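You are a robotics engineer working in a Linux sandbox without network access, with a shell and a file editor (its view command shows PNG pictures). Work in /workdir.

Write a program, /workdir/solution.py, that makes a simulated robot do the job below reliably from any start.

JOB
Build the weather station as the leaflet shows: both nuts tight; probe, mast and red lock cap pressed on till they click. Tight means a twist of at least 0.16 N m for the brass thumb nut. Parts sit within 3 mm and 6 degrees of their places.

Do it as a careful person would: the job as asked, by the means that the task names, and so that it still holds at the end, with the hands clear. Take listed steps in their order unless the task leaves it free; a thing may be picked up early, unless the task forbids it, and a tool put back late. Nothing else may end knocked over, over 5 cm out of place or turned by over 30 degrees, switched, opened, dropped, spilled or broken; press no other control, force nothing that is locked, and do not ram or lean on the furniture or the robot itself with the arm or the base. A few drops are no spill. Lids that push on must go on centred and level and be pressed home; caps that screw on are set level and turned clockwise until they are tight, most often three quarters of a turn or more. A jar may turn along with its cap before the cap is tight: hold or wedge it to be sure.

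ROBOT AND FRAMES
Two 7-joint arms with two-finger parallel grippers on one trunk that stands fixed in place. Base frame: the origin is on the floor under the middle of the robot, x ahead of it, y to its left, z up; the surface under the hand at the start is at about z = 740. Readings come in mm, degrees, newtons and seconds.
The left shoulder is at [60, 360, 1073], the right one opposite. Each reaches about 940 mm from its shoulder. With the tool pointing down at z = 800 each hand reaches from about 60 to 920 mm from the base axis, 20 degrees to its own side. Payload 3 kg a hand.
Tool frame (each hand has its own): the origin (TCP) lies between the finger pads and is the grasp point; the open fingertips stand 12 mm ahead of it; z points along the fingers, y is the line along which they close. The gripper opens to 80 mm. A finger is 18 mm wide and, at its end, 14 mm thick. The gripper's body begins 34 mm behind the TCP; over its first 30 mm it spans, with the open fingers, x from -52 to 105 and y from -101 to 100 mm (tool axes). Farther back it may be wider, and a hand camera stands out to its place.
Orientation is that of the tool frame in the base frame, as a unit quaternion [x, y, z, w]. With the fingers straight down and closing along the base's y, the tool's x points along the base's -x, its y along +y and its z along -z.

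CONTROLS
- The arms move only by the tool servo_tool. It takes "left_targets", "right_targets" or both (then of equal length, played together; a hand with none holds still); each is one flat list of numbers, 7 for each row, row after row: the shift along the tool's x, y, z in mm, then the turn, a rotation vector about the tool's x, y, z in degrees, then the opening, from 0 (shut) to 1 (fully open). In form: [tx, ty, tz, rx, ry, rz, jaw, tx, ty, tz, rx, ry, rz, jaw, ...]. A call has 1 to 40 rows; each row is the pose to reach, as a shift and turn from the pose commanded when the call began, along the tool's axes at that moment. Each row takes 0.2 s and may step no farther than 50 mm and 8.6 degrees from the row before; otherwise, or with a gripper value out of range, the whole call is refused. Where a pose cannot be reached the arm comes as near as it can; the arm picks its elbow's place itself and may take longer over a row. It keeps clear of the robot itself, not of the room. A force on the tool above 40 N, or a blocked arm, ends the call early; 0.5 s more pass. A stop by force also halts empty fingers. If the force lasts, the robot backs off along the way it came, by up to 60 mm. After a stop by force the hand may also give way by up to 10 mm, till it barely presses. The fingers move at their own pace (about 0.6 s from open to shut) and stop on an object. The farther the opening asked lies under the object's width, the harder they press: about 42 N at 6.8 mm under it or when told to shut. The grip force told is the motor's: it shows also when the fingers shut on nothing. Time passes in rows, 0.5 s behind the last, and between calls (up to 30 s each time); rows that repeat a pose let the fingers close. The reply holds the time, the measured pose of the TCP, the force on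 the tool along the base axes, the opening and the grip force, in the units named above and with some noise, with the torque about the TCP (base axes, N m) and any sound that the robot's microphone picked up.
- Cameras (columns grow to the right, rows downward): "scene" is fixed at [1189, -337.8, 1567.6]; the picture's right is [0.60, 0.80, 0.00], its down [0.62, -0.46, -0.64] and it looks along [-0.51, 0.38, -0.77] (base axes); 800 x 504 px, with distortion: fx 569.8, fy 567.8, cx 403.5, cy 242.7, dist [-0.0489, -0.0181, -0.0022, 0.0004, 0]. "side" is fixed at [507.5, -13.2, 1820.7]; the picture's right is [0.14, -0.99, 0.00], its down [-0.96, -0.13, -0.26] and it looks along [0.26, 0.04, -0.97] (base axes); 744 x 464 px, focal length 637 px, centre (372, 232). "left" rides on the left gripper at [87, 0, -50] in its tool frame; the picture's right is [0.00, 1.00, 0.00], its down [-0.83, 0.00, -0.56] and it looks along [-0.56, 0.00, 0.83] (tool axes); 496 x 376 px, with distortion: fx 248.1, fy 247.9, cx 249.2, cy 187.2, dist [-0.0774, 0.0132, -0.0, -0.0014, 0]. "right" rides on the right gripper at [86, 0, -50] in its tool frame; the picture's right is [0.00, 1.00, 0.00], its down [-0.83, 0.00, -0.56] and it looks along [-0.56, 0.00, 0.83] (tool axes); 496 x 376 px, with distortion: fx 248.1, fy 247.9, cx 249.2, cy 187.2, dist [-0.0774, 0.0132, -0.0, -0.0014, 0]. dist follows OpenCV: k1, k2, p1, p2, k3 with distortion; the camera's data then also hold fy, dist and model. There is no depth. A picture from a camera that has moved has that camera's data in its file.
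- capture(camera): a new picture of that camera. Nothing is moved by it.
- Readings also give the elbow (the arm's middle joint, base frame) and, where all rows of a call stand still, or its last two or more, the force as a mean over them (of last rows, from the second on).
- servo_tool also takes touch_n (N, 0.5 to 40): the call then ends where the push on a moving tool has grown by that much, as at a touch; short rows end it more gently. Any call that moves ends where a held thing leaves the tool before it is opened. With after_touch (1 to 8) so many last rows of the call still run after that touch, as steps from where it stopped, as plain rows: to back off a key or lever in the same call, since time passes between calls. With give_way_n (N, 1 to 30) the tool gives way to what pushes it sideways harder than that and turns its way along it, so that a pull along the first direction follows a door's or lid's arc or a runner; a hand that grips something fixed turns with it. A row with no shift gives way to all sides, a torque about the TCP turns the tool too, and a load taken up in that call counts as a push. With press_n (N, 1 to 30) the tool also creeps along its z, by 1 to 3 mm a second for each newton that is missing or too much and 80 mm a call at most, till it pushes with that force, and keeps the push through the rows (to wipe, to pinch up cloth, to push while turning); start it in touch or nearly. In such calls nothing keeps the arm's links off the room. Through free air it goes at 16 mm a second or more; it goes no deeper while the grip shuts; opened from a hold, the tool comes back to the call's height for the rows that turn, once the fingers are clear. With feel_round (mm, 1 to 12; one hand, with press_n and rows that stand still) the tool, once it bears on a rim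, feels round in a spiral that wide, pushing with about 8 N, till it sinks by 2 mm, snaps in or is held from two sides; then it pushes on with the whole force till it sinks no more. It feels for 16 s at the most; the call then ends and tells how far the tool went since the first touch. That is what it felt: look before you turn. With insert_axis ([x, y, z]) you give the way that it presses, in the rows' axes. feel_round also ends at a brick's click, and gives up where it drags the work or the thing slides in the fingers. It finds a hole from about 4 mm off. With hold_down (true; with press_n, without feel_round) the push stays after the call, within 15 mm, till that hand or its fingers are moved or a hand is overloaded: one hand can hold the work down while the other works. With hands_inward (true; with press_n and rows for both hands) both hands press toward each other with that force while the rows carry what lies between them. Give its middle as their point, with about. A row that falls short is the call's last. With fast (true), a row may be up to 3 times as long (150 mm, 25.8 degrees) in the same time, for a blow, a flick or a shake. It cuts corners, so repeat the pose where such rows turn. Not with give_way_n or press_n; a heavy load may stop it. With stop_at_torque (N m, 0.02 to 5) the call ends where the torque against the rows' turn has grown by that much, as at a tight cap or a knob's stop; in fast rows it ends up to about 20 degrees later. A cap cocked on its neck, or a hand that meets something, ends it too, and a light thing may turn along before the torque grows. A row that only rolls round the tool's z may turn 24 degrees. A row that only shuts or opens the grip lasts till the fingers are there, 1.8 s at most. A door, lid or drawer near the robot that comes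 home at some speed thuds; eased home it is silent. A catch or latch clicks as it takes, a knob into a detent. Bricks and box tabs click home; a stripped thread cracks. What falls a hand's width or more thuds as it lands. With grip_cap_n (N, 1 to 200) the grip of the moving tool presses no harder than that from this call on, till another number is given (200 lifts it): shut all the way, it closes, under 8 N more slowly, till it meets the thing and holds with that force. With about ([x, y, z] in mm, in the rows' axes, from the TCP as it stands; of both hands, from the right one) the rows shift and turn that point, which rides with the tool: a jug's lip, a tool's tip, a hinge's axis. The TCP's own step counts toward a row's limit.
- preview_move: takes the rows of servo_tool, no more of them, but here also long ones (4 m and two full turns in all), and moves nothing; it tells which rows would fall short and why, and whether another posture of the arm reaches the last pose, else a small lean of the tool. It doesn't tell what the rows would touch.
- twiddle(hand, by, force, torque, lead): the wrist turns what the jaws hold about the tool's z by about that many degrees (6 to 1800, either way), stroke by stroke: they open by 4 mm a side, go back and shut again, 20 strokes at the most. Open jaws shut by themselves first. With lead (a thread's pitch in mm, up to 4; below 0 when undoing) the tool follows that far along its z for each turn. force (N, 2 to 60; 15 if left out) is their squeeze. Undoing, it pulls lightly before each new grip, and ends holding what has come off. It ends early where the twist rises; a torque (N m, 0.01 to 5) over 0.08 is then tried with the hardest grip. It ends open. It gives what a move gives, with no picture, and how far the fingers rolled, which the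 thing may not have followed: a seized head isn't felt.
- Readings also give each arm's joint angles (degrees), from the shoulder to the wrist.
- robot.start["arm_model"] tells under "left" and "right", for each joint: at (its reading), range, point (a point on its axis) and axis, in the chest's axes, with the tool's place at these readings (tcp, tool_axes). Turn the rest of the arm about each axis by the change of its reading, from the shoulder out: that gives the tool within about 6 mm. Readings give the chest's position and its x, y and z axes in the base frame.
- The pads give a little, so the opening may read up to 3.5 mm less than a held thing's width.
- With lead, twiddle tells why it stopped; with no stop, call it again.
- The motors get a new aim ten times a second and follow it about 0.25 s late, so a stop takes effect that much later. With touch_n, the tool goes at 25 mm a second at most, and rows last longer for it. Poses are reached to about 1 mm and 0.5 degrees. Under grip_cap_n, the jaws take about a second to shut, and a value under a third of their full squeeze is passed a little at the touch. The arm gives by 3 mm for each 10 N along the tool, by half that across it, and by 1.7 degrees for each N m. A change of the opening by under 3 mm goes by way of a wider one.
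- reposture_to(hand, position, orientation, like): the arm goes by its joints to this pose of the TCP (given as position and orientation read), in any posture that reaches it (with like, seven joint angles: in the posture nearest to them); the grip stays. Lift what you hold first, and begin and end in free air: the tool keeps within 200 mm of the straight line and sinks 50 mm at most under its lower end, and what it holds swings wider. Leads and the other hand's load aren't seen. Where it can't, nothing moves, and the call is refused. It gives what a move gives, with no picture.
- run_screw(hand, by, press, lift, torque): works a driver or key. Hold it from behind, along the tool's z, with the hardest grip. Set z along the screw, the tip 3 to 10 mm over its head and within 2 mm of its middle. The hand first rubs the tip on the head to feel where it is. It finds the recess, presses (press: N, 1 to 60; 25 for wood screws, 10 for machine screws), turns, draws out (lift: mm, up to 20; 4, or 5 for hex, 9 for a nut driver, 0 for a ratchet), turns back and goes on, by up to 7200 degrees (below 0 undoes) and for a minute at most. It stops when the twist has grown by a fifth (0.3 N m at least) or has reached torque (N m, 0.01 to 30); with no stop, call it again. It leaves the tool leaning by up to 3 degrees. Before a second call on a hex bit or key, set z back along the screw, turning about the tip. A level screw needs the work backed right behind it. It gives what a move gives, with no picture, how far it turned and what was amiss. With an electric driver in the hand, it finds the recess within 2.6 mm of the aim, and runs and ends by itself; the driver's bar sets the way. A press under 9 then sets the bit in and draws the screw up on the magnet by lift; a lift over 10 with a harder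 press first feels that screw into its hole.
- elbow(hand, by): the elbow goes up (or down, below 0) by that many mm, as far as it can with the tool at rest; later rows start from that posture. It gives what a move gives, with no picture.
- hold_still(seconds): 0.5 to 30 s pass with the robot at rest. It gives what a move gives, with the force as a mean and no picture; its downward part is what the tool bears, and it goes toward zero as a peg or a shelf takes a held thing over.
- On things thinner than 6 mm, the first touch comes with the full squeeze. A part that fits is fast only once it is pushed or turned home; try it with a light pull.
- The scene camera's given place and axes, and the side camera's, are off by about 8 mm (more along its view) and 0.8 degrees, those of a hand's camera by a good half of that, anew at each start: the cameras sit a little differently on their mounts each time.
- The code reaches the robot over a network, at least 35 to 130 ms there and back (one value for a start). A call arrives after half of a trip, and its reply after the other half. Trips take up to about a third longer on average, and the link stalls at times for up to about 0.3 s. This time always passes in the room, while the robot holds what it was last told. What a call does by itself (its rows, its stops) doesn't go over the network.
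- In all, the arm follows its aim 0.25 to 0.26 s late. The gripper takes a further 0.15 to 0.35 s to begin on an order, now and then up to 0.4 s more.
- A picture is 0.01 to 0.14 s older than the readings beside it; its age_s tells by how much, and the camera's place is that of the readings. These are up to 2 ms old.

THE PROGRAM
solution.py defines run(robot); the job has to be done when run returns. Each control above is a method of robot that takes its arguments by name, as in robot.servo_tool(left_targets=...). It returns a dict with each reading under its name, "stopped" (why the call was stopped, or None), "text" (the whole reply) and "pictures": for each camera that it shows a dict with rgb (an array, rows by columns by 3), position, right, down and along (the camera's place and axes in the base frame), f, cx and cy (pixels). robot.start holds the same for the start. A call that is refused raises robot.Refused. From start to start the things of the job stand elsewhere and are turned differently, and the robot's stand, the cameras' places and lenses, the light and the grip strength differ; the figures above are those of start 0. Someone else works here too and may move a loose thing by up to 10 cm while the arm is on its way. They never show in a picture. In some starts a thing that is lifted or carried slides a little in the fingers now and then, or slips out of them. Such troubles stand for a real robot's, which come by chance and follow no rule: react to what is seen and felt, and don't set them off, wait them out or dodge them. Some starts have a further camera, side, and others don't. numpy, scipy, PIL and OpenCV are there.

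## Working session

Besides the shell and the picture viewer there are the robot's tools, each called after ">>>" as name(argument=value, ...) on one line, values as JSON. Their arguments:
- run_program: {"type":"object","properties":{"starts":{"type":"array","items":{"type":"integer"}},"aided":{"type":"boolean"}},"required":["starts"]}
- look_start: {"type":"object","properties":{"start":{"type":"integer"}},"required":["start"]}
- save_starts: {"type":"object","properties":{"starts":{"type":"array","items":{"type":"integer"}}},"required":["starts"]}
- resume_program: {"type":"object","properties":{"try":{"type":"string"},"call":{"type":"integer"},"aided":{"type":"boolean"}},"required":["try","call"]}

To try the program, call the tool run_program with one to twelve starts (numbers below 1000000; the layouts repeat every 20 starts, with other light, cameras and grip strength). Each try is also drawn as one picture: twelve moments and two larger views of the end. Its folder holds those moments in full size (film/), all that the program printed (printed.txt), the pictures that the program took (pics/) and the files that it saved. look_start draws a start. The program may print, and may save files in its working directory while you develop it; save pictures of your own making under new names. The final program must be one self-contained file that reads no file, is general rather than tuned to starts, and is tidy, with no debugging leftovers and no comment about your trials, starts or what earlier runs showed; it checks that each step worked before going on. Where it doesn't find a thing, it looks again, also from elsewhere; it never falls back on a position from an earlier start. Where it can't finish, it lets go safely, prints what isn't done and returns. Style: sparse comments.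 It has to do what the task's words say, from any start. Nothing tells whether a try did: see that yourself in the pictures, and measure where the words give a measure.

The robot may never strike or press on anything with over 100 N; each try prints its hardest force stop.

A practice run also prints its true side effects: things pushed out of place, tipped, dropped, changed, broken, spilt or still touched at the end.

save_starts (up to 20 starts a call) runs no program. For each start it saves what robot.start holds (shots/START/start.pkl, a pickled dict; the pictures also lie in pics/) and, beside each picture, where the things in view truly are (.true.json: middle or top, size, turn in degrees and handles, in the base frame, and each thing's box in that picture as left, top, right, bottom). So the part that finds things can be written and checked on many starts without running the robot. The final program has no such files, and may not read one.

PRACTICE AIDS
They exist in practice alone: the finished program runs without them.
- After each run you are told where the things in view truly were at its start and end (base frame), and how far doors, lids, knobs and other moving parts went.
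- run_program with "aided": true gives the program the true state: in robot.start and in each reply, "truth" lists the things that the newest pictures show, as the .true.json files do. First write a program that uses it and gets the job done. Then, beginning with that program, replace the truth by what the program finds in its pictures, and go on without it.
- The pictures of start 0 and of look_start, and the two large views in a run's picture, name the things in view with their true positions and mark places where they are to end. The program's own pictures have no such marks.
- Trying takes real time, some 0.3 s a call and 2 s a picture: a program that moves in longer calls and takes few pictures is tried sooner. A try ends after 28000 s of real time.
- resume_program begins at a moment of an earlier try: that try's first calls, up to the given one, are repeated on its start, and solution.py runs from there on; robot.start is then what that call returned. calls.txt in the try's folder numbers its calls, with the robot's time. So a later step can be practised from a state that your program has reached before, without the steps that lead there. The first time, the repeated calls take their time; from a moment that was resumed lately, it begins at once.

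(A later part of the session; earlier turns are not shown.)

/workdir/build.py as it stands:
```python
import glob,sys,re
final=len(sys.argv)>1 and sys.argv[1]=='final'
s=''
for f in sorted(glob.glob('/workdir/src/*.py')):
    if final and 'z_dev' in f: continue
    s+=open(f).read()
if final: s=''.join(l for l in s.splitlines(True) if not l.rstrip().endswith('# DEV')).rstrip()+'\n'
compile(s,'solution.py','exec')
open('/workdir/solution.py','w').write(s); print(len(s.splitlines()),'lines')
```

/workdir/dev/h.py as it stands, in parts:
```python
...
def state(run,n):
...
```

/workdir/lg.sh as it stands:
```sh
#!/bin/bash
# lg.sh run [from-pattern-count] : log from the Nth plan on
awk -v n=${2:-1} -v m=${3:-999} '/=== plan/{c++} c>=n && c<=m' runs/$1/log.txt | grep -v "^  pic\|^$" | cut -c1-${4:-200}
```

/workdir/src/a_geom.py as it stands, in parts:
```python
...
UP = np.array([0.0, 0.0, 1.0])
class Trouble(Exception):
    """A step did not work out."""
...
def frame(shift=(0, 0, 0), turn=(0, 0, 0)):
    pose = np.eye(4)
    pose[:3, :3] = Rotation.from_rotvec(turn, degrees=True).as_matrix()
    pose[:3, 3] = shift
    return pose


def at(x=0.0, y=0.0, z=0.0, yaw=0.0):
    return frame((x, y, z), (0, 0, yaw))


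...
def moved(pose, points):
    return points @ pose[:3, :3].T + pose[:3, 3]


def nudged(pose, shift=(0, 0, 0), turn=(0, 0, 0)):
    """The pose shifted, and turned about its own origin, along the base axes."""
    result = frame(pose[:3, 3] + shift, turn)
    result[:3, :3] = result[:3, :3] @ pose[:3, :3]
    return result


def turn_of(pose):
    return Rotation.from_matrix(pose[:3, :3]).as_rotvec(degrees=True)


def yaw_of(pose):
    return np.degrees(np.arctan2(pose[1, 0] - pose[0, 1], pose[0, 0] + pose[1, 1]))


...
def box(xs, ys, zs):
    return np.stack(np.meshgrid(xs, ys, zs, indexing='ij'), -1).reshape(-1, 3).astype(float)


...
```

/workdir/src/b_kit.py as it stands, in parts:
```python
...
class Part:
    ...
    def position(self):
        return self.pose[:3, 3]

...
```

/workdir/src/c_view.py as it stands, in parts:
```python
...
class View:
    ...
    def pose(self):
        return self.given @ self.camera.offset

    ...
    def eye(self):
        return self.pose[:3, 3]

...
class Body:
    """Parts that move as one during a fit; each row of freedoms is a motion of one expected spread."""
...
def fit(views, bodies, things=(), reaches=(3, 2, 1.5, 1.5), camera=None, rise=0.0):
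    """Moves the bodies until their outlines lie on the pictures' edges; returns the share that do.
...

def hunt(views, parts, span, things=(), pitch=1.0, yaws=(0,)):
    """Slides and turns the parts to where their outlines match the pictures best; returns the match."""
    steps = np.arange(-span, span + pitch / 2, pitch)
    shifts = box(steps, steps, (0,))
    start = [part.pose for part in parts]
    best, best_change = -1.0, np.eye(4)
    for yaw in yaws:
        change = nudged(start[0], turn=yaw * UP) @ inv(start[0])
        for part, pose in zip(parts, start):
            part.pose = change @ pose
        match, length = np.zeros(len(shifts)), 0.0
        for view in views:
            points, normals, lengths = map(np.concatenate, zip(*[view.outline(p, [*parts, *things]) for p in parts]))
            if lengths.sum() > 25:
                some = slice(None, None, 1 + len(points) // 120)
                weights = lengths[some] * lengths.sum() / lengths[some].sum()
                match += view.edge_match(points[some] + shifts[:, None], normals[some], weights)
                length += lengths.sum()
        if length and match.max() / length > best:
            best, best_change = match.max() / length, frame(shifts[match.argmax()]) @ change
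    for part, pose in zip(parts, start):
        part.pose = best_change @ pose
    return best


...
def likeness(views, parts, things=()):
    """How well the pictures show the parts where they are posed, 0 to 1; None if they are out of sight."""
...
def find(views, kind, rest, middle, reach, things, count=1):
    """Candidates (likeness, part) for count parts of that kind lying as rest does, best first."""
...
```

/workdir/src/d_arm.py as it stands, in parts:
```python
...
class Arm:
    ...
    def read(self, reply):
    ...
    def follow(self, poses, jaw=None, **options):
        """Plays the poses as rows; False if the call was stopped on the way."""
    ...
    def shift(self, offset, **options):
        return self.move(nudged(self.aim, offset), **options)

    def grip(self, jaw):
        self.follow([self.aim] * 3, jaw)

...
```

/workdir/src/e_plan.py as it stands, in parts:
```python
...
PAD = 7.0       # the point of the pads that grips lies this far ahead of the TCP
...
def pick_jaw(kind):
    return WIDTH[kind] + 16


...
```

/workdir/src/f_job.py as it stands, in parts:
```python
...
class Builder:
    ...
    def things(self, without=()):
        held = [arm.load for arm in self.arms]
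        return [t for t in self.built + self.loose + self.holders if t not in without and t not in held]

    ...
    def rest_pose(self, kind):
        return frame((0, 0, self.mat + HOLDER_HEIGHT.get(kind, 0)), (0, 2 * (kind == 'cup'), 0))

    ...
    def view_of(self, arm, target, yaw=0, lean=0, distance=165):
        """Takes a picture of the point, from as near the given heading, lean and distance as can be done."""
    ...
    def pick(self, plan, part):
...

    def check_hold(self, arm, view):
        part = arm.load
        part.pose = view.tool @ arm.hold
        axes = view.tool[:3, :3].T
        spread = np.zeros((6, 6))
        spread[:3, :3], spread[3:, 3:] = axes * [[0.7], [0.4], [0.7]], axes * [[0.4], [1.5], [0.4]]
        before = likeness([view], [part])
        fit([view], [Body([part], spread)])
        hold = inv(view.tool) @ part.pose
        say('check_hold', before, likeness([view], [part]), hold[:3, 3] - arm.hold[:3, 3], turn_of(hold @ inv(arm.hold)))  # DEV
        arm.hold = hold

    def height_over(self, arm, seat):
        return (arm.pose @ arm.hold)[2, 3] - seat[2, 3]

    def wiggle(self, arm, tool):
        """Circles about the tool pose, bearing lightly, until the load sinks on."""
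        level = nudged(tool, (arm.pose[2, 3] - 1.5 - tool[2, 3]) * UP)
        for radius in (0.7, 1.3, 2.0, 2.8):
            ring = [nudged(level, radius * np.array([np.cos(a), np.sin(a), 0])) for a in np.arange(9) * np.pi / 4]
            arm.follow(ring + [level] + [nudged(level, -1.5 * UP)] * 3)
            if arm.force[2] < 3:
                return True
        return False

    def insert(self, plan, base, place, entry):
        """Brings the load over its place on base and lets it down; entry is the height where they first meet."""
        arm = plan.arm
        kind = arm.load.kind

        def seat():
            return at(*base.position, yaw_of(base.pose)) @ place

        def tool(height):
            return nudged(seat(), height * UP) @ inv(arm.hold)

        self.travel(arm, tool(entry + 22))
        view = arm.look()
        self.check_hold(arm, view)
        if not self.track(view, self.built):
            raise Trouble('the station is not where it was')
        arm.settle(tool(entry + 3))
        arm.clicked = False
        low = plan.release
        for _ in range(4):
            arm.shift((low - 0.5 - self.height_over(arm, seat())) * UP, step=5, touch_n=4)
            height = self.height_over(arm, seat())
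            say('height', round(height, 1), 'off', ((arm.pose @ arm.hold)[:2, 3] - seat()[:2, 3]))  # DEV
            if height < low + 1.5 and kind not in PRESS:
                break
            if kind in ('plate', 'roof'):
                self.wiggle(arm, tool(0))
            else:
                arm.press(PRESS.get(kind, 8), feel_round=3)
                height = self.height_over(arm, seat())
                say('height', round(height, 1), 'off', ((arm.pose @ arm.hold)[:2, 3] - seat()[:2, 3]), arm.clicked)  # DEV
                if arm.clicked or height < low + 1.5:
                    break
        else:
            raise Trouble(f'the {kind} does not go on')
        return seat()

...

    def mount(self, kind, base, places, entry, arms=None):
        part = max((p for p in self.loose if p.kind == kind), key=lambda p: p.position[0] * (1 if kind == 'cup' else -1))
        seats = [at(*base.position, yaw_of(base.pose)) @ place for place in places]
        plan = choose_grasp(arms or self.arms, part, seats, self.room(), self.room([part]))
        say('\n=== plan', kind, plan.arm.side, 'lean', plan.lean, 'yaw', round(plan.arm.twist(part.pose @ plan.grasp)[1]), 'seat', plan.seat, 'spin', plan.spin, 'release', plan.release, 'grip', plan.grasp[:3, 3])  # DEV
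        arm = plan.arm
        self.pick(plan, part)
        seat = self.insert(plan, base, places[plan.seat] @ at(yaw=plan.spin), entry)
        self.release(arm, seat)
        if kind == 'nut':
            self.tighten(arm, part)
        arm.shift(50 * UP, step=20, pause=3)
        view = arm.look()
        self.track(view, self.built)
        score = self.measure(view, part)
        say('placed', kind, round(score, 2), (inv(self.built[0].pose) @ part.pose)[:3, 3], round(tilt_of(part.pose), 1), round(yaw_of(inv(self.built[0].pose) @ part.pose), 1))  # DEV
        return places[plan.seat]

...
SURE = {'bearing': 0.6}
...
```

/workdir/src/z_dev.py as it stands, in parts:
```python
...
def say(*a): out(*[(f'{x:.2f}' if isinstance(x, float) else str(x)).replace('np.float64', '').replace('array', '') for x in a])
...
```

View /tmp/a.png

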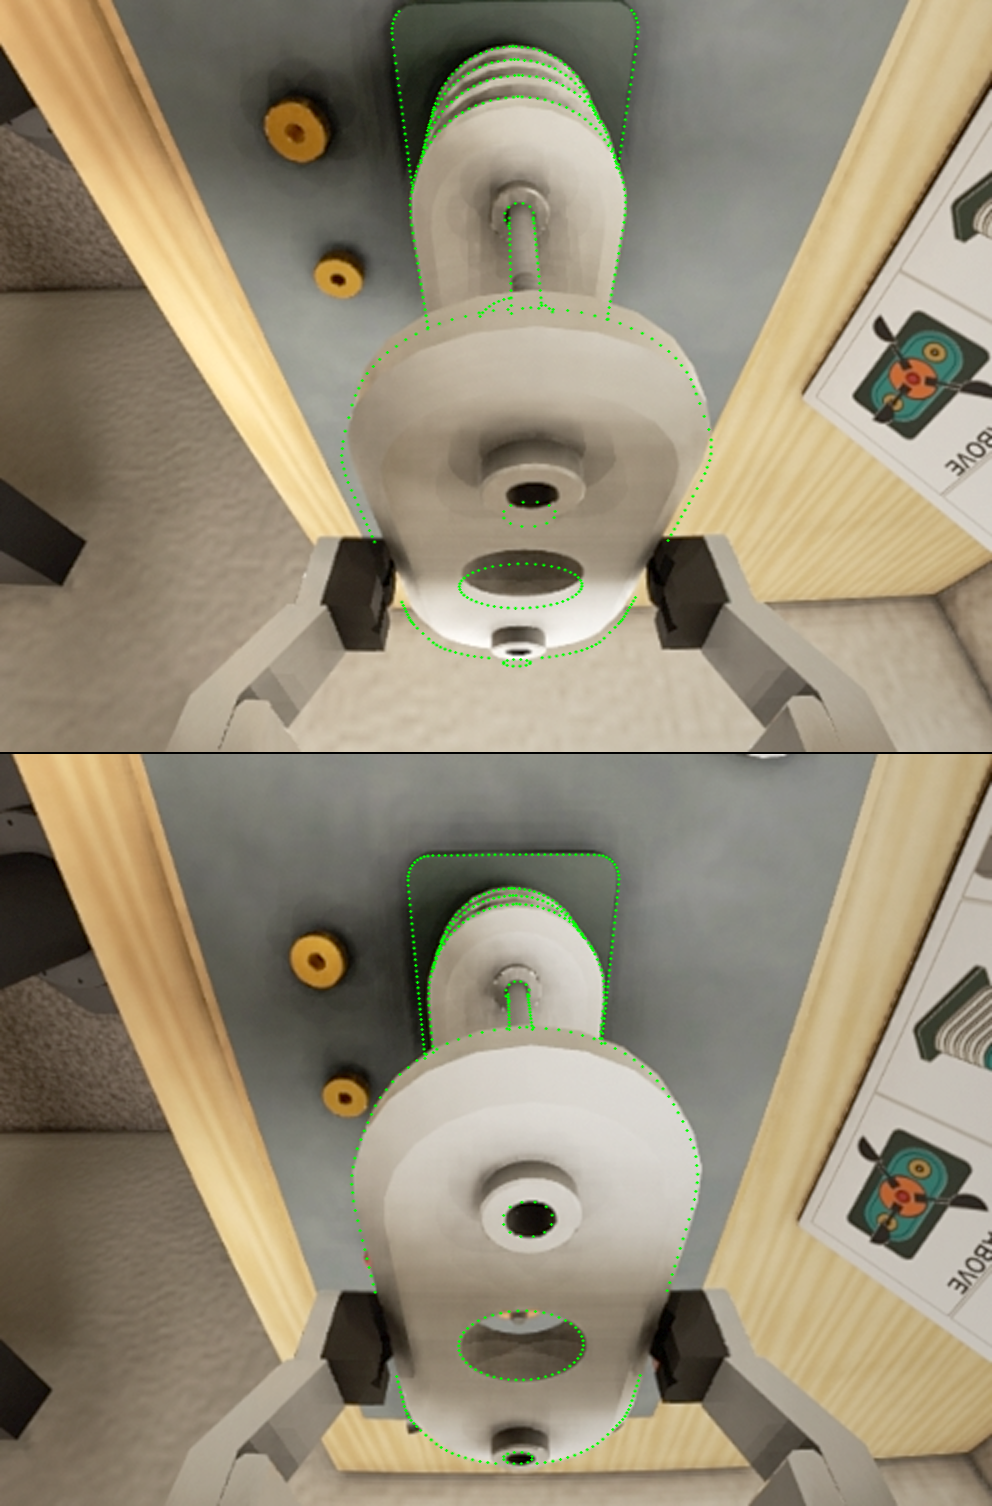

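```bash
cd /workdir && python3 - <<'E'
p='src/c_view.py'; s=open(p).read()
s=s.replace('''def hunt(views, parts, span, things=(), pitch=1.0, yaws=(0,)):
    """Slides and turns the parts to where their outlines match the pictures best; returns the match."""
    steps = np.arange(-span, span + pitch / 2, pitch)
    shifts = box(steps, steps, (0,))
    start = [part.pose for part in parts]
    best, best_change = -1.0, np.eye(4)
    for yaw in yaws:
        change = nudged(start[0], turn=yaw * UP) @ inv(start[0])
''','''def hunt(views, parts, span, things=(), pitch=1.0, yaws=(0,), plane=None):
    """Slides and turns the parts in the plane to where their outlines match best; returns the match."""
    plane = at(*parts[0].position) if plane is None else plane
    steps = np.arange(-span, span + pitch / 2, pitch)
    shifts = box(steps, steps, (0,)) @ plane[:3, :3].T
    start = [part.pose for part in parts]
    best, best_change = -1.0, np.eye(4)
    for yaw in yaws:
        change = plane @ at(yaw=yaw) @ inv(plane)
''')
open(p,'w').write(s)

p='src/f_job.py'; s=open(p).read()
a=s.index("    def check_hold("); b=s.index("    def height_over(")
s=s[:a]+'''    def check_hold(self, arm, view):
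        """Measures how the load sits in the fingers, where it may have slid."""
        part = arm.load
        axes = view.tool[:3, :3].T
        spread = np.zeros((6, 6))
        spread[:3, :3], spread[3:, 3:] = axes * [[1.0], [0.4], [1.0]], axes * [[0.4], [1.5], [0.4]]
        pads = view.tool @ frame((0, 0, PAD), (90, 0, 0))
        trials = []
        for span, yaws in ((1.5, (0,)), (7, (0,)), (7, (-12, -9, -6, -3, 3, 6, 9, 12))):
            part.pose = view.tool @ arm.hold
            hunt([view], [part], span, pitch=0.5, yaws=yaws, plane=pads)
            fit([view], [Body([part], spread)])
            trials.append(((likeness([view], [part]) or 0) - 0.03 * len(trials), part.pose))
        score, part.pose = max(trials, key=lambda trial: trial[0])
        hold = inv(view.tool) @ part.pose
        say('check_hold', [round(t[0], 2) for t in trials], hold[:3, 3] - arm.hold[:3, 3], turn_of(hold @ inv(arm.hold)))  # DEV
        if score > 0.2:
            arm.hold = hold

'''+s[b:]
a=s.index("    def wiggle("); b=s.index("    def insert(")
s=s[:a]+'''    def wiggle(self, arm, tool):
        """Bears lightly and rubs to and fro across the tool pose, until the load sinks on."""
        top = arm.pose[2, 3]
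        level = nudged(tool, (top - 2.5 - tool[2, 3]) * UP)
        for i, radius in enumerate((1.8, 2.2, 2.2, 2.8, 3.5, 3.5)):
            rows = [nudged(level, moved(at(yaw=yaw_of(tool) + 22 * i + angle), np.array([0, radius * s, 0])))
                    for angle in (0, 90) for s in (0.6, 1, 0.5, 0, -0.5, -1, -0.5, 0)]
            arm.follow(rows + [level] * 2)
            if arm.pose[2, 3] < top - 1.3 and arm.force[2] < 3:
                return True
        return False

'''+s[b:]
s=s.replace("        for _ in range(4):\n            arm.shift((low","        for _ in range(7):\n            arm.shift((low")
s=s.replace("""            if kind in ('plate', 'roof'):
                self.wiggle(arm, tool(0))
""","""            if kind in ('plate', 'roof'):
                if not self.wiggle(arm, tool(0)):
                    raise Trouble(f'the {kind} does not go on')
""")
s=s.replace('''    def mount(self, kind, base, places, entry, arms=None):
        part = max((p for p in self.loose if p.kind == kind), key=lambda p: p.position[0] * (1 if kind == 'cup' else -1))
''','''    def relocate(self, arm, part, middle):
        self.loose.remove(part)
        views = []
        for yaw in (0, -70, 50):
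            views.append(self.view_of(arm, np.r_[middle[:2], self.mat], yaw * arm.sign, 0, 230))
            views = [view for view in views if view]
            found = find(views[::-1], part.kind, self.rest_pose(part.kind), middle[:2], 150, self.things())
            say('relocate', part.kind, middle, [(round(s, 2), p.position.round(1)) for s, p in found])  # DEV
            if found and found[0][0] > 0.3 * SURE.get(part.kind, 1):
                self.loose.append(found[0][1])
                return
        raise SystemExit

    def mount(self, kind, base, places, entry, arms=None):
        for _ in range(3):
            part = max((p for p in self.loose if p.kind == kind), key=lambda p: p.position[0] * (1 if kind == 'cup' else -1))
            try:
                return self.mount_once(part, base, places, entry, arms)
            except Trouble as trouble:
                say('TROUBLE', trouble)  # DEV
                print('TROUBLE', trouble)  # DEV
                arm = self.busy
                if arm.load and arm.opening > 5:
                    raise
                middle = arm.pose[:3, 3] if arm.load else part.position
                if not arm.load:
                    arm.grip(pick_jaw(kind))
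                arm.load = None
                arm.shift(40 * UP)
                self.relocate(arm, part, middle)
        raise Trouble(f'the {kind} could not be fitted')

    def mount_once(self, part, base, places, entry, arms):
        kind = part.kind
''')
s=s.replace("""        arm = plan.arm
        self.pick(plan, part)""","""        arm = self.busy = plan.arm
        self.pick(plan, part)""")
s=s.replace("raise SystemExit","raise Trouble(f'the {part.kind} is lost')")
open(p,'w').write(s)
E
python3 build.py
cat > dev/t10.py <<'E'
exec(open('/workdir/dev/h.py').read())
class A: pass
for a in sys.argv[1:]:
    run,n=a.split(':'); v,s=state(run,int(n)); arm=A(); arm.load=s['held'][0]; arm.hold=s['load'][1]
    t=time.time(); Builder.check_hold(None,arm,v); print(time.time()-t)
E
timeout 100 python3 -u dev/t10.py 013_start19:29 013_start19:26 013_start19:14
```

```text
1224 lines
check_hold [(0.64), (0.61), (0.23)] [1.23 0.45 2.36] [ 0.04 -0.04  0.05]
0.333585262298584
check_hold [(0.64), (0.61), (0.28)] [ 0.53  0.45 -0.47] [ 0.22  0.09 -0.17]
0.3020966053009033
check_hold [(0.61), (0.58), (0.49)] [-0.33  0.16 -0.01] [ 0.26 -0.92 -0.21]
0.22777724266052246
```

>>> run_program(starts=[0,1,2,5,19])

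```text
start 0: the program ran to its end; ended at 218 s after 80 calls; force stops 0; side effects: wx louvre3 is still touched; picture: runs/014_start0/film.png
truly, at the start (base frame, mm): station foot middle [789.0, 39.0, 818.0], turned -90.0 degrees; louvre plate middle [668.0, 213.0, 757.0], turned -90.0 degrees; louvre plate middle [758.0, 214.0, 757.0], turned -90.0 degrees; louvre plate middle [848.0, 214.0, 757.0], turned -90.0 degrees; louvre plate middle [667.0, 378.0, 757.0], turned -90.0 degrees; louvre plate middle [757.0, 379.0, 757.0], turned -90.0 degrees; shield roof middle [847.0, 379.0, 755.0], turned -90.0 degrees; rotor bearing middle [765.0, -86.0, 758.0], turned -90.0 degrees; rotor hub middle [761.0, -161.0, 755.0], turned -90.0 degrees; wind cup middle [679.0, -291.0, 773.0], turned -90.0 degrees; wind cup middle [764.0, -291.0, 773.0], turned -90.0 degrees; wind cup middle [849.0, -290.0, 773.0], turned -90.0 degrees; humidity probe middle [845.0, -86.0, 779.0], turned -90.0 degrees; brass thumb nut middle [669.0, 73.0, 755.0], turned -90.0 degrees; brass thumb nut middle [669.0, 3.0, 755.0], turned -90.0 degrees; rotor mast middle [845.0, -151.0, 791.0], turned -90.0 degrees
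truly, at the end (base frame, mm): station foot middle [760.0, 39.0, 818.0], turned -90.0 degrees; louvre plate middle [668.0, 213.0, 757.0], turned -90.0 degrees; louvre plate middle [758.0, 213.0, 757.0], turned -90.0 degrees; louvre plate middle [848.0, 214.0, 757.0], turned -90.0 degrees; louvre plate middle [761.0, 38.0, 885.0], turned -90.0 degrees; louvre plate middle [757.0, 378.0, 757.0], turned -90.0 degrees; shield roof middle [847.0, 379.0, 755.0], turned -90.0 degrees; rotor bearing middle [765.0, -87.0, 758.0], turned -90.0 degrees; rotor hub middle [761.0, -162.0, 755.0], turned -90.0 degrees; wind cup middle [680.0, -292.0, 773.0], turned -90.0 degrees; wind cup middle [765.0, -291.0, 773.0], turned -90.0 degrees; wind cup middle [850.0, -290.0, 773.0], turned -90.0 degrees; humidity probe middle [760.0, 39.0, 793.0], turned -77.0 degrees; brass thumb nut middle [669.0, 73.0, 755.0], turned -90.0 degrees; brass thumb nut middle [670.0, 3.0, 755.0], turned -90.0 degrees; rotor mast middle [846.0, -151.0, 791.0], turned -90.0 degrees
TROUBLE the plate does not go on
Not finished: the plate does not go on

start 1: the program ran to its end; ended at 1252 s after 359 calls; force stops 1, the hardest at 40 N; side effects: none; picture: runs/014_start1/film.png
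truly, at the start (base frame, mm): station foot middle [785.0, 40.0, 818.0], turned -90.0 degrees; louvre plate middle [665.0, 215.0, 757.0], turned -90.0 degrees; louvre plate middle [755.0, 215.0, 757.0], turned -90.0 degrees; louvre plate middle [845.0, 215.0, 757.0], turned -90.0 degrees; louvre plate middle [665.0, 380.0, 757.0], turned -90.0 degrees; louvre plate middle [755.0, 380.0, 757.0], turned -90.0 degrees; shield roof middle [845.0, 380.0, 755.0], turned -90.0 degrees; rotor bearing middle [760.0, -85.0, 758.0], turned -90.0 degrees; rotor hub middle [755.0, -160.0, 755.0], turned -90.0 degrees; wind cup middle [673.0, -289.0, 773.0], turned -90.0 degrees; wind cup middle [758.0, -289.0, 773.0], turned -90.0 degrees; wind cup middle [843.0, -289.0, 773.0], turned -90.0 degrees; humidity probe middle [840.0, -85.0, 779.0], turned -90.0 degrees; brass thumb nut middle [665.0, 75.0, 755.0], turned -90.0 degrees; brass thumb nut middle [665.0, 5.0, 755.0], turned -90.0 degrees; rotor mast middle [840.0, -150.0, 791.0], turned -90.0 degrees
truly, at the end (base frame, mm): station foot middle [755.0, 43.0, 818.0], turned -91.0 degrees; louvre plate middle [755.0, 43.0, 787.0], turned -91.0 degrees; louvre plate middle [755.0, 43.0, 838.0], turned -91.0 degrees; louvre plate middle [756.0, 43.0, 855.0], turned -91.0 degrees; louvre plate middle [756.0, 42.0, 804.0], turned -91.0 degrees; louvre plate middle [755.0, 42.0, 821.0], turned -91.0 degrees; shield roof middle [756.0, 43.0, 870.0], turned -91.0 degrees; rotor bearing middle [756.0, 43.0, 920.0], turned -74.0 degrees; rotor hub middle [755.0, 43.0, 930.0], turned -90.0 degrees; wind cup middle [713.0, 64.0, 942.0], turned 150.0 degrees; wind cup middle [795.0, 70.0, 942.0], turned 30.0 degrees; wind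 cup middle [759.0, -4.0, 942.0], turned -90.0 degrees; humidity probe middle [755.0, 43.0, 793.0], turned -78.0 degrees; brass thumb nut middle [755.0, 1.0, 882.0], turned -174.0 degrees; brass thumb nut middle [756.0, 85.0, 882.0], turned -154.0 degrees; rotor mast middle [756.0, 43.0, 905.0], turned -73.0 degrees
TROUBLE the plate is not where it was

start 2: the program ran to its end; ended at 377 s after 157 calls; force stops 0; side effects: wx roof is still touched; picture: runs/014_start2/film.png
truly, at the start (base frame, mm): station foot middle [785.0, 40.0, 818.0], turned -90.0 degrees; louvre plate middle [665.0, 215.0, 757.0], turned -90.0 degrees; louvre plate middle [755.0, 215.0, 757.0], turned -90.0 degrees; louvre plate middle [845.0, 215.0, 757.0], turned -90.0 degrees; louvre plate middle [665.0, 380.0, 757.0], turned -90.0 degrees; louvre plate middle [755.0, 380.0, 757.0], turned -90.0 degrees; shield roof middle [845.0, 380.0, 755.0], turned -90.0 degrees; rotor bearing middle [760.0, -85.0, 758.0], turned -90.0 degrees; rotor hub middle [755.0, -160.0, 755.0], turned -90.0 degrees; wind cup middle [673.0, -289.0, 773.0], turned -90.0 degrees; wind cup middle [758.0, -289.0, 773.0], turned -90.0 degrees; wind cup middle [843.0, -289.0, 773.0], turned -90.0 degrees; humidity probe middle [840.0, -85.0, 779.0], turned -90.0 degrees; brass thumb nut middle [665.0, 75.0, 755.0], turned -90.0 degrees; brass thumb nut middle [665.0, 5.0, 755.0], turned -90.0 degrees; rotor mast middle [840.0, -150.0, 791.0], turned -90.0 degrees
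truly, at the end (base frame, mm): station foot middle [753.0, 42.0, 818.0], turned -92.0 degrees; louvre plate middle [753.0, 43.0, 804.0], turned -92.0 degrees; louvre plate middle [752.0, 43.0, 838.0], turned -92.0 degrees; louvre plate middle [753.0, 43.0, 856.0], turned -92.0 degrees; louvre plate middle [753.0, 42.0, 787.0], turned -92.0 degrees; louvre plate middle [753.0, 42.0, 821.0], turned -92.0 degrees; shield roof middle [753.0, 43.0, 871.0], turned -93.0 degrees; rotor bearing middle [760.0, -85.0, 758.0], turned -90.0 degrees; rotor hub middle [755.0, -160.0, 755.0], turned -90.0 degrees; wind cup middle [673.0, -289.0, 773.0], turned -90.0 degrees; wind cup middle [758.0, -289.0, 773.0], turned -90.0 degrees; wind cup middle [843.0, -289.0, 773.0], turned -90.0 degrees; humidity probe middle [753.0, 42.0, 793.0], turned -80.0 degrees; brass thumb nut middle [665.0, 75.0, 755.0], turned -90.0 degrees; brass thumb nut middle [665.0, 5.0, 755.0], turned -90.0 degrees; rotor mast middle [840.0, -150.0, 791.0], turned -90.0 degrees
TROUBLE the roof does not go on
Not finished: the roof does not go on

start 5: the program ran to its end; ended at 383 s after 172 calls; force stops 1, the hardest at 40 N; side effects: wx nut0 is still touched; picture: runs/014_start5/film.png
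truly, at the start (base frame, mm): station foot middle [790.0, 30.0, 818.0], turned -90.0 degrees; louvre plate middle [669.0, 205.0, 757.0], turned -90.0 degrees; louvre plate middle [759.0, 205.0, 757.0], turned -90.0 degrees; louvre plate middle [849.0, 206.0, 757.0], turned -90.0 degrees; louvre plate middle [668.0, 370.0, 757.0], turned -90.0 degrees; louvre plate middle [758.0, 370.0, 757.0], turned -90.0 degrees; shield roof middle [848.0, 371.0, 755.0], turned -90.0 degrees; rotor bearing middle [766.0, -95.0, 758.0], turned -90.0 degrees; rotor hub middle [761.0, -170.0, 755.0], turned -90.0 degrees; wind cup middle [680.0, -300.0, 773.0], turned -90.0 degrees; wind cup middle [765.0, -299.0, 773.0], turned -90.0 degrees; wind cup middle [850.0, -299.0, 773.0], turned -90.0 degrees; humidity probe middle [846.0, -94.0, 779.0], turned -90.0 degrees; brass thumb nut middle [670.0, 65.0, 755.0], turned -90.0 degrees; brass thumb nut middle [670.0, -5.0, 755.0], turned -90.0 degrees; rotor mast middle [846.0, -159.0, 791.0], turned -90.0 degrees
truly, at the end (base frame, mm): station foot middle [756.0, 31.0, 818.0], turned -90.0 degrees; louvre plate middle [756.0, 31.0, 804.0], turned -90.0 degrees; louvre plate middle [756.0, 31.0, 838.0], turned -90.0 degrees; louvre plate middle [756.0, 31.0, 855.0], turned -90.0 degrees; louvre plate middle [756.0, 32.0, 787.0], turned -90.0 degrees; louvre plate middle [756.0, 32.0, 821.0], turned -90.0 degrees; shield roof middle [848.0, 370.0, 755.0], turned -90.0 degrees; rotor bearing middle [766.0, -95.0, 758.0], turned -90.0 degrees; rotor hub middle [761.0, -170.0, 755.0], turned -90.0 degrees; wind cup middle [680.0, -300.0, 773.0], turned -90.0 degrees; wind cup middle [765.0, -300.0, 773.0], turned -90.0 degrees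; wind cup middle [850.0, -299.0, 773.0], turned -90.0 degrees; humidity probe middle [756.0, 31.0, 793.0], turned -78.0 degrees; brass thumb nut middle [755.0, 72.0, 916.0], turned -74.0 degrees; brass thumb nut middle [670.0, -6.0, 755.0], turned -90.0 degrees; rotor mast middle [846.0, -160.0, 791.0], turned -90.0 degrees
TROUBLE the station is not where it was
Not finished: the station is not where it was

start 19: the program ran to its end; ended at 153 s after 56 calls; force stops 0; side effects: none; picture: runs/014_start19/film.png
truly, at the start (base frame, mm): station foot middle [791.0, 33.0, 818.0], turned -90.0 degrees; louvre plate middle [670.0, 208.0, 757.0], turned -90.0 degrees; louvre plate middle [760.0, 208.0, 757.0], turned -90.0 degrees; louvre plate middle [850.0, 208.0, 757.0], turned -90.0 degrees; louvre plate middle [669.0, 373.0, 757.0], turned -90.0 degrees; louvre plate middle [759.0, 373.0, 757.0], turned -90.0 degrees; shield roof middle [849.0, 373.0, 755.0], turned -90.0 degrees; rotor bearing middle [766.0, -92.0, 758.0], turned -90.0 degrees; rotor hub middle [761.0, -167.0, 755.0], turned -90.0 degrees; wind cup middle [680.0, -297.0, 773.0], turned -90.0 degrees; wind cup middle [765.0, -297.0, 773.0], turned -90.0 degrees; wind cup middle [850.0, -296.0, 773.0], turned -90.0 degrees; humidity probe middle [846.0, -92.0, 779.0], turned -90.0 degrees; brass thumb nut middle [671.0, 68.0, 755.0], turned -90.0 degrees; brass thumb nut middle [671.0, -2.0, 755.0], turned -90.0 degrees; rotor mast middle [846.0, -157.0, 791.0], turned -90.0 degrees
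truly, at the end (base frame, mm): station foot middle [755.0, 34.0, 818.0], turned -90.0 degrees; louvre plate middle [670.0, 208.0, 757.0], turned -90.0 degrees; louvre plate middle [760.0, 208.0, 757.0], turned -90.0 degrees; louvre plate middle [850.0, 208.0, 757.0], turned -90.0 degrees; louvre plate middle [899.0, 25.0, 758.0], turned -99.0 degrees; louvre plate middle [759.0, 373.0, 757.0], turned -90.0 degrees; shield roof middle [849.0, 373.0, 755.0], turned -90.0 degrees; rotor bearing middle [766.0, -92.0, 758.0], turned -90.0 degrees; rotor hub middle [761.0, -167.0, 755.0], turned -90.0 degrees; wind cup middle [680.0, -297.0, 773.0], turned -90.0 degrees; wind cup middle [765.0, -297.0, 773.0], turned -90.0 degrees; wind cup middle [850.0, -296.0, 773.0], turned -90.0 degrees; humidity probe middle [755.0, 34.0, 793.0], turned -76.0 degrees; brass thumb nut middle [671.0, 68.0, 755.0], turned -90.0 degrees; brass thumb nut middle [671.0, -2.0, 755.0], turned -90.0 degrees; rotor mast middle [846.0, -157.0, 791.0], turned -90.0 degrees
TROUBLE the left hand was stopped on its way
Not finished: the left hand was stopped on its way
```

```bash
cd /workdir && ./lg.sh 014_start0 2 | tail -14;  echo; ./lg.sh 014_start1 8 8 420
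```

```text
  174.3 l 18  [761.7 35.5 902.0] e[1.1 -1.8 2.5] r0.2 F[1.6 -0.6 4.5] Mz-0.02 op56.7
  178.6 l 18  [762.1 36.1 902.2] e[1.5 -1.2 2.7] r0.2 F[1.9 0.3 3.8] Mz-0.04 op56.7
  182.8 l 18  [762.2 36.6 902.2] e[1.6 -0.7 2.7] r0.2 F[0.1 0.9 5.7] Mz0.03 op56.7
  187.0 l 18  [761.7 35.7 902.2] e[1.1 -1.6 2.7] r0.2 F[1.2 0.9 5.6] Mz-0.04 op56.7
  191.2 l 18  [760.9 37.6 898.3] e[0.3 0.3 -1.2] r0.1 F[-1.7 3.3 0.9] Mz-0.04 op56.7
  192.6 l 11 touch=4 [760.9 37.9 891.1] e[0.3 0.6 43.0] r0.2 F[-2.0 2.2 1.2] Mz-0.06 op56.7 #4: TOUCH
height 97.70 off [0.31 0.56]
  196.8 l 18  [761.0 37.7 891.1] e[0.4 0.4 2.5] r0.1 F[-4.2 5.3 4.5] Mz-0.05 op56.7
  201.1 l 18  [761.4 37.5 891.2] e[0.8 0.2 2.6] r0.2 F[-5.2 5.6 4.5] Mz-0.03 op56.7
  205.3 l 18  [761.0 37.4 891.1] e[0.4 0.1 2.5] r0.1 F[-2.7 3.7 2.5] Mz0.03 op56.7
  209.5 l 18  [761.1 37.1 891.1] e[0.5 -0.2 2.5] r0.1 F[-2.4 5.4 4.4] Mz0.00 op56.7
  213.7 l 18  [761.1 37.0 891.1] e[0.5 -0.3 2.5] r0.2 F[-1.3 2.8 2.7] Mz0.03 op56.7
  217.9 l 18  [760.6 36.9 891.1] e[0.0 -0.4 2.5] r0.1 F[-0.8 4.5 5.1] Mz-0.05 op56.7
TROUBLE the plate does not go on

=== plan roof left lean 0 yaw -90 seat 0 spin -180 release 0 grip [ 0. -0. 15.]
  385.6 l 17  [844.3 383.2 807.6] e[-1.2 2.6 -0.3] r0.4 F[-0.5 -0.1 0.2] Mz0.02 op74.4
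track roof 1 [(0.75), (0.75)] [-0.06  0.12  0.  ] 0.14
  388.3 l 3 touch=8 [846.5 381.3 761.4] e[1.0 0.6 -1.5] r0.4 F[0.2 0.7 2.4] Mz-0.01 op74.3
  389.3 l 2  [845.1 381.0 762.2] e[0.5 0.8 -1.8] r0.3 F[0.2 -0.2 -0.6] Mz0.00 op74.4
  391.0 l 3  [845.0 381.0 762.2] e[0.4 0.8 -1.8] r0.3 F[-0.5 0.2 0.6] Mz0.00 op57.6
hold [-0.23  0.   14.34] planned [ 0. -0. 15.]
  392.4 l 4  [845.0 380.4 792.7] e[0.4 0.2 -1.3] r0.5 F[0.7 0.0 -0.1] Mz-0.01 op57.6
  397.8 l 23  [757.3 44.7 922.2] e[1.6 1.4 -1.0] r0.2 F[-1.3 -0.4 -0.1] Mz0.04 op57.6
check_hold [(0.69), (0.66), (0.63)] [-0.11  0.52  0.57] [-0.05  0.36  0.05]
track foot 7 [(0.41), (0.39)] [-0.38  0.23  0.  ] -0.89
  400.1 l 3  [755.0 44.9 904.0] e[0.1 1.2 -0.8] r0.5 F[0.7 -0.2 -0.2] Mz0.01 op57.6
  401.0 l 2  [755.0 43.4 903.2] e[0.3 0.6 -1.6] r0.5 F[0.3 -0.4 0.3] Mz-0.03 op57.6
  402.6 l 6 touch=4 [756.0 43.7 889.6] e[1.3 0.9 10.8] r0.5 F[0.3 -0.1 0.2] Mz-0.01 op57.6 #5: TOUCH
height 11.80 off [ 1.1  -0.13]
  406.8 l 18  [755.9 44.1 887.8] e[1.0 0.4 0.7] r0.5 F[-0.5 -0.5 -0.5] Mz0.02 op57.6
  407.9 l 3 touch=4 [756.3 44.2 878.1] e[1.4 0.5 1.5] r0.6 F[-1.6 -2.2 1.3] Mz0.10 op57.6
height 0.30 off [1.42 0.35]
  409.5 l 3  [756.5 44.7 878.2] e[1.6 1.0 1.6] r0.6 F[-0.3 0.7 -0.1] Mz-0.01 op64.6
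  411.2 l 6  [756.2 45.5 927.9] e[1.3 1.8 1.3] r0.6 F[0.0 0.6 -0.3] Mz0.01 op64.6
track foot 8 [(0.44), (0.44)] [0.6  0.57 0.  ] 0.39
placed roof 0.67 [  0.03   0.08 114.39] 0.10 -179.80
```

View /workdir/runs/014_start1/film.png

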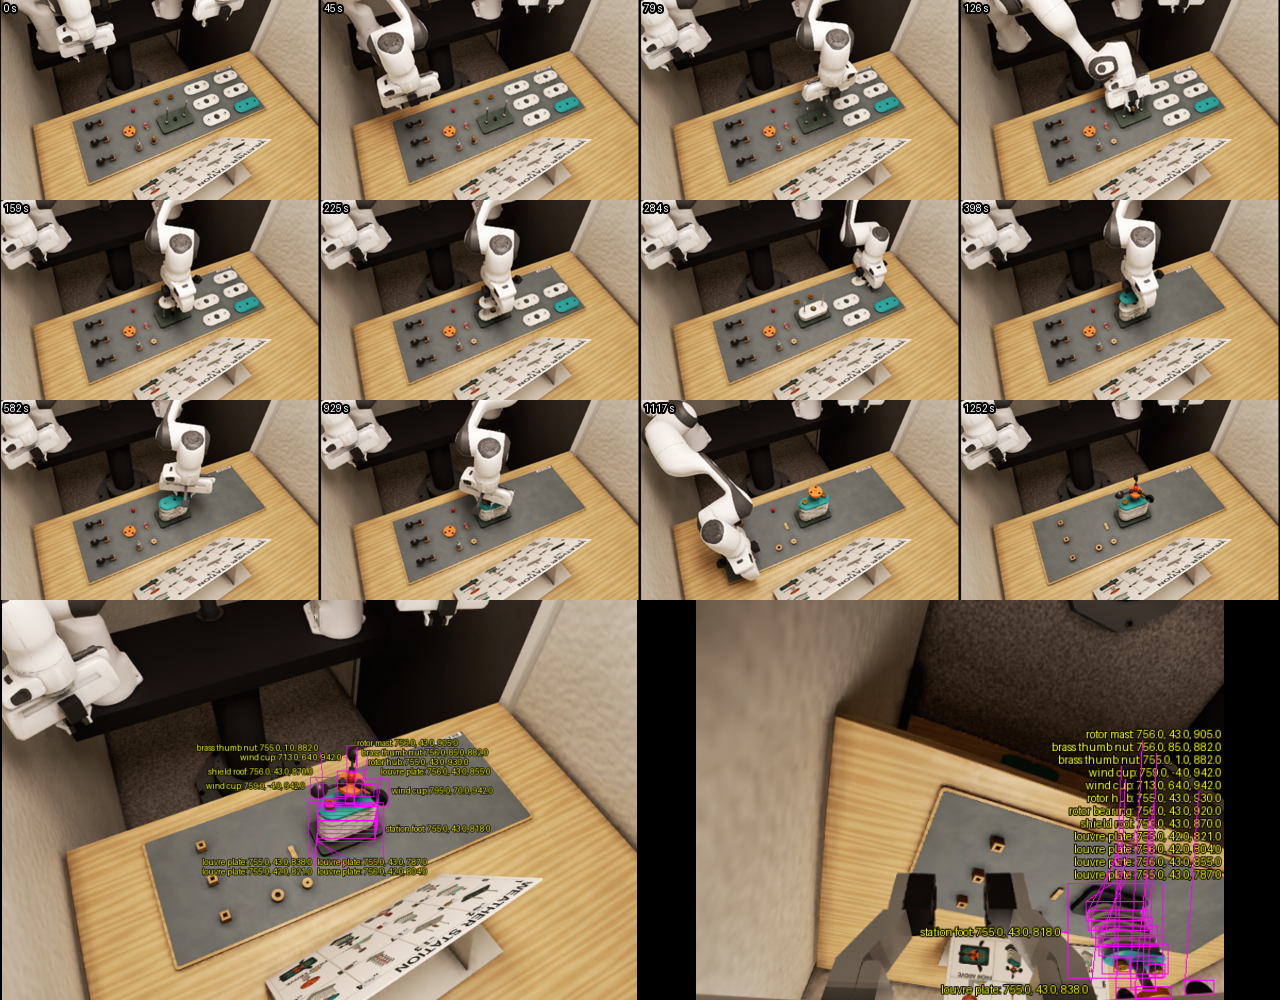

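```bash
cd /workdir && ./lg.sh 014_start1 9 10 520
```

```text
=== plan nut left lean 0 yaw 1 seat 0 spin 60 release 0 grip [-0.  0. 15.]
  418.3 l 22  [664.5 4.3 807.4] e[-0.3 -0.9 -0.5] r0.3 F[0.2 -0.2 0.2] Mz0.04 op38.8
track nut 1 [(0.63), (0.63)] [-0.19  0.37  0.  ] 0.00
  421.0 l 3 touch=8 [665.3 4.7 764.2] e[0.7 -0.9 1.3] r0.3 F[0.1 -0.1 -0.4] Mz0.01 op38.8
  421.9 l 2  [665.2 4.7 764.3] e[1.2 -1.7 2.5] r0.3 F[-1.2 0.8 -0.2] Mz0.00 op38.8
  422.9 l 2  [664.1 6.8 762.3] e[0.6 -0.3 1.7] r0.3 F[-0.1 0.3 0.1] Mz-0.02 op38.8
  423.9 l 2  [665.8 5.7 762.4] e[2.0 -0.5 1.3] r0.3 F[0.3 -0.3 0.1] Mz-0.02 op38.8
  425.4 l 3  [665.7 5.7 762.4] e[1.9 -0.5 1.3] r0.3 F[0.3 0.1 -0.4] Mz-0.01 op22.0
hold [ 1.16  0.   14.54] planned [ 0.  0. 15.]
  426.8 l 4  [665.8 6.7 792.4] e[2.0 0.5 1.3] r0.4 F[0.2 0.7 -0.1] Mz0.00 op22.0
  430.6 l 16  [760.5 84.9 923.9] e[3.8 -0.4 0.5] r0.6 F[0.5 -0.5 -0.5] Mz-0.02 op22.0
check_hold [(0.54), (0.51), (0.5)] [-0.63  0.44  0.59] [0.08 0.42 0.01]
track foot 8 [(0.49), (0.5)] [-0.18 -0.61  0.  ] 0.67
  432.9 l 3  [758.8 85.4 905.6] e[3.6 0.8 0.6] r0.4 F[-0.3 0.0 -1.3] Mz0.00 op22.0
  433.9 l 2  [755.1 84.4 905.1] e[2.8 0.4 0.1] r0.4 F[0.1 0.0 -1.1] Mz-0.01 op22.0
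  435.2 l 2 touch=4 [755.3 84.6 895.3] e[3.0 0.6 -0.1] r0.4 F[-1.0 0.3 0.1] Mz0.01 op22.0 #2: TOUCH
height -0.70 off [ 0.09 -0.09]
  436.8 l 3  [755.1 84.5 894.3] e[2.8 0.5 -1.1] r0.4 F[1.4 0.3 -0.9] Mz-0.01 op29.0
  437.7 l 2  [757.8 86.3 895.8] e[2.8 1.0 -0.1] r0.4 F[0.0 0.7 0.6] Mz-0.01 op29.0
  438.7 l 2  [755.2 85.1 895.8] e[2.4 0.7 -0.1] r0.4 F[0.3 0.4 0.0] Mz0.02 op29.0
  480.6 l 0 by=720 force=15 torqu=0.22 lead=1 [754.6 84.7 893.9] e[1.8 0.3 -2.0] r180.0 F[0.1 -0.4 -0.3] Mz-0.01 op35.7 fingers rolled: 720.0 strokes: 5
  531.3 l 0 by=720 force=15 torqu=0.22 lead=1 [754.9 84.7 892.9] e[0.3 0.0 -1.0] r0.5 F[0.4 0.0 -0.9] Mz-0.02 op35.7 fingers rolled: 720.0 strokes: 5
  582.1 l 0 by=720 force=15 torqu=0.22 lead=1 [754.6 85.1 891.5] e[-0.3 0.4 -1.4] r0.5 F[0.0 0.1 0.0] Mz0.00 op35.2 fingers rolled: 720.0 strokes: 5
  638.3 l 0 by=720 force=15 torqu=0.22 lead=1 [753.9 85.2 892.6] e[-0.7 0.1 1.1] r0.3 F[0.2 0.7 -0.2] Mz-0.02 op35.0 fingers rolled: 720.0 strokes: 5
  697.3 l 0 by=720 force=15 torqu=0.22 lead=1 [754.0 85.3 891.9] e[0.1 0.1 -0.7] r0.4 F[-0.1 0.2 0.1] Mz-0.02 op35.0 fingers rolled: 720.0 strokes: 5
  699.1 l 6  [755.0 85.1 942.4] e[1.0 -0.2 0.5] r0.0 F[0.8 0.3 -0.6] Mz-0.03 op35.0
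track foot 9 [(0.48), (0.48)] [-0.44  0.7   0.  ] -1.44
placed nut 0.54 [-41.31   0.31 127.2 ] 0.40 60.00
=== plan nut left lean 0 yaw -1 seat 0 spin 45 release 0 grip [-0.  0. 15.]
  705.4 l 19  [700.1 79.2 942.4] e[0.3 -0.1 0.5] r0.2 F[-0.2 0.4 0.8] Mz0.01 op38.3
  709.6 l 18  [661.3 73.4 805.5] e[-3.5 -2.0 -2.4] r0.4 F[-0.7 -0.5 0.2] Mz-0.06 op38.3
  710.5 l 2  [666.7 76.5 809.1] e[1.9 1.1 1.2] r0.4 F[0.1 0.2 0.7] Mz-0.01 op38.3
track nut 1 [(0.58), (0.58)] [0.19 0.48 0.  ] 0.00
  713.2 l 3 touch=8 [667.3 77.9 763.4] e[2.3 2.0 0.5] r0.4 F[-0.3 0.5 -0.6] Mz0.03 op38.3
  714.2 l 2  [666.0 76.3 763.3] e[2.9 2.0 0.9] r0.4 F[0.0 0.9 -0.1] Mz0.00 op38.3
  715.1 l 2  [665.3 75.6 764.4] e[3.0 1.6 2.3] r0.4 F[0.4 0.8 -0.3] Mz0.01 op38.3
  716.0 l 2  [664.3 76.1 763.1] e[2.3 1.9 2.3] r0.4 F[-0.3 -0.3 -0.8] Mz-0.02 op38.3
  717.6 l 3  [664.7 76.0 763.3] e[2.7 1.8 2.5] r0.4 F[-1.1 0.2 -0.4] Mz0.01 op22.1
hold [-0.37  0.   15.44] planned [ 0.  0. 15.]
  718.9 l 4  [664.5 75.8 793.3] e[2.5 1.6 2.5] r0.4 F[0.3 -0.3 0.4] Mz0.01 op22.1
  723.0 l 17  [758.8 4.8 925.3] e[4.0 2.6 1.0] r0.3 F[-1.0 0.6 -1.3] Mz0.00 op22.1
  723.9 l 2  [755.6 2.1 923.9] e[0.8 -0.1 -0.4] r0.4 F[-0.6 0.1 -0.4] Mz0.00 op22.1
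check_hold [(0.52), (0.49), (0.43)] [-0.3   0.43  0.7 ] [ 0.08 -0.08  0.  ]
track foot 9 [(0.41), (0.43)] [-0.08  0.36  0.  ] 0.75
  726.3 l 3  [754.8 2.3 905.9] e[0.1 -0.1 -0.1] r0.2 F[0.6 -0.6 0.0] Mz0.00 op22.1
  727.2 l 2 touch=4 [754.3 1.7 896.1] e[-0.4 -0.7 -0.5] r0.2 F[0.0 -0.9 -2.1] Mz0.00 op22.1
height -0.90 off [-0.43 -0.8 ]
  728.8 l 3  [754.5 1.9 897.2] e[-0.2 -0.5 0.6] r0.3 F[-0.3 -1.0 0.2] Mz-0.04 op29.0
  729.7 l 2  [755.6 2.6 897.1] e[0.1 0.3 1.2] r0.3 F[0.8 -0.1 0.1] Mz-0.01 op29.0
  771.5 l 0 by=720 force=15 torqu=0.22 lead=1 [755.2 1.1 895.8] e[-0.3 -1.2 -0.1] r180.0 F[-0.5 0.9 0.2] Mz0.00 op35.5 fingers rolled: 720.0 strokes: 5
  821.8 l 0 by=720 force=15 torqu=0.22 lead=1 [755.1 1.3 893.3] e[-0.1 0.2 -2.5] r0.8 F[-0.3 -1.2 0.2] Mz0.01 op35.5 fingers rolled: 720.0 strokes: 5
  872.3 l 0 by=720 force=15 torqu=0.22 lead=1 [755.1 0.9 890.9] e[0.0 -0.4 -2.4] r0.4 F[0.4 -0.4 0.3] Mz0.02 op35.2 fingers rolled: 720.0 strokes: 5
  929.2 l 0 by=720 force=15 torqu=0.22 lead=1 [754.5 1.7 891.3] e[-0.6 0.8 0.4] r0.7 F[-0.3 0.2 -0.1] Mz-0.02 op35.1 fingers rolled: 720.0 strokes: 5
  1005.5 l 0 by=720 force=15 torqu=0.22 lead=1 [754.7 1.4 891.6] e[0.2 -0.3 0.3] r172.8 F[0.1 -0.2 -0.3] Mz-0.02 op35.0 fingers rolled: 545.0 strokes: 9 stopped: the twist at the wrist rose to the torque asked for
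  1007.2 l 6  [756.6 1.7 939.9] e[1.9 0.3 -1.7] r0.0 F[0.0 -0.1 0.3] Mz-0.01 op35.0
track foot 10 [(0.46), (0.46)] [-0.24  0.04  0.  ] -0.37
placed nut 0.55 [ 42.09  -0.77 127.08] 0.20 45.00
```

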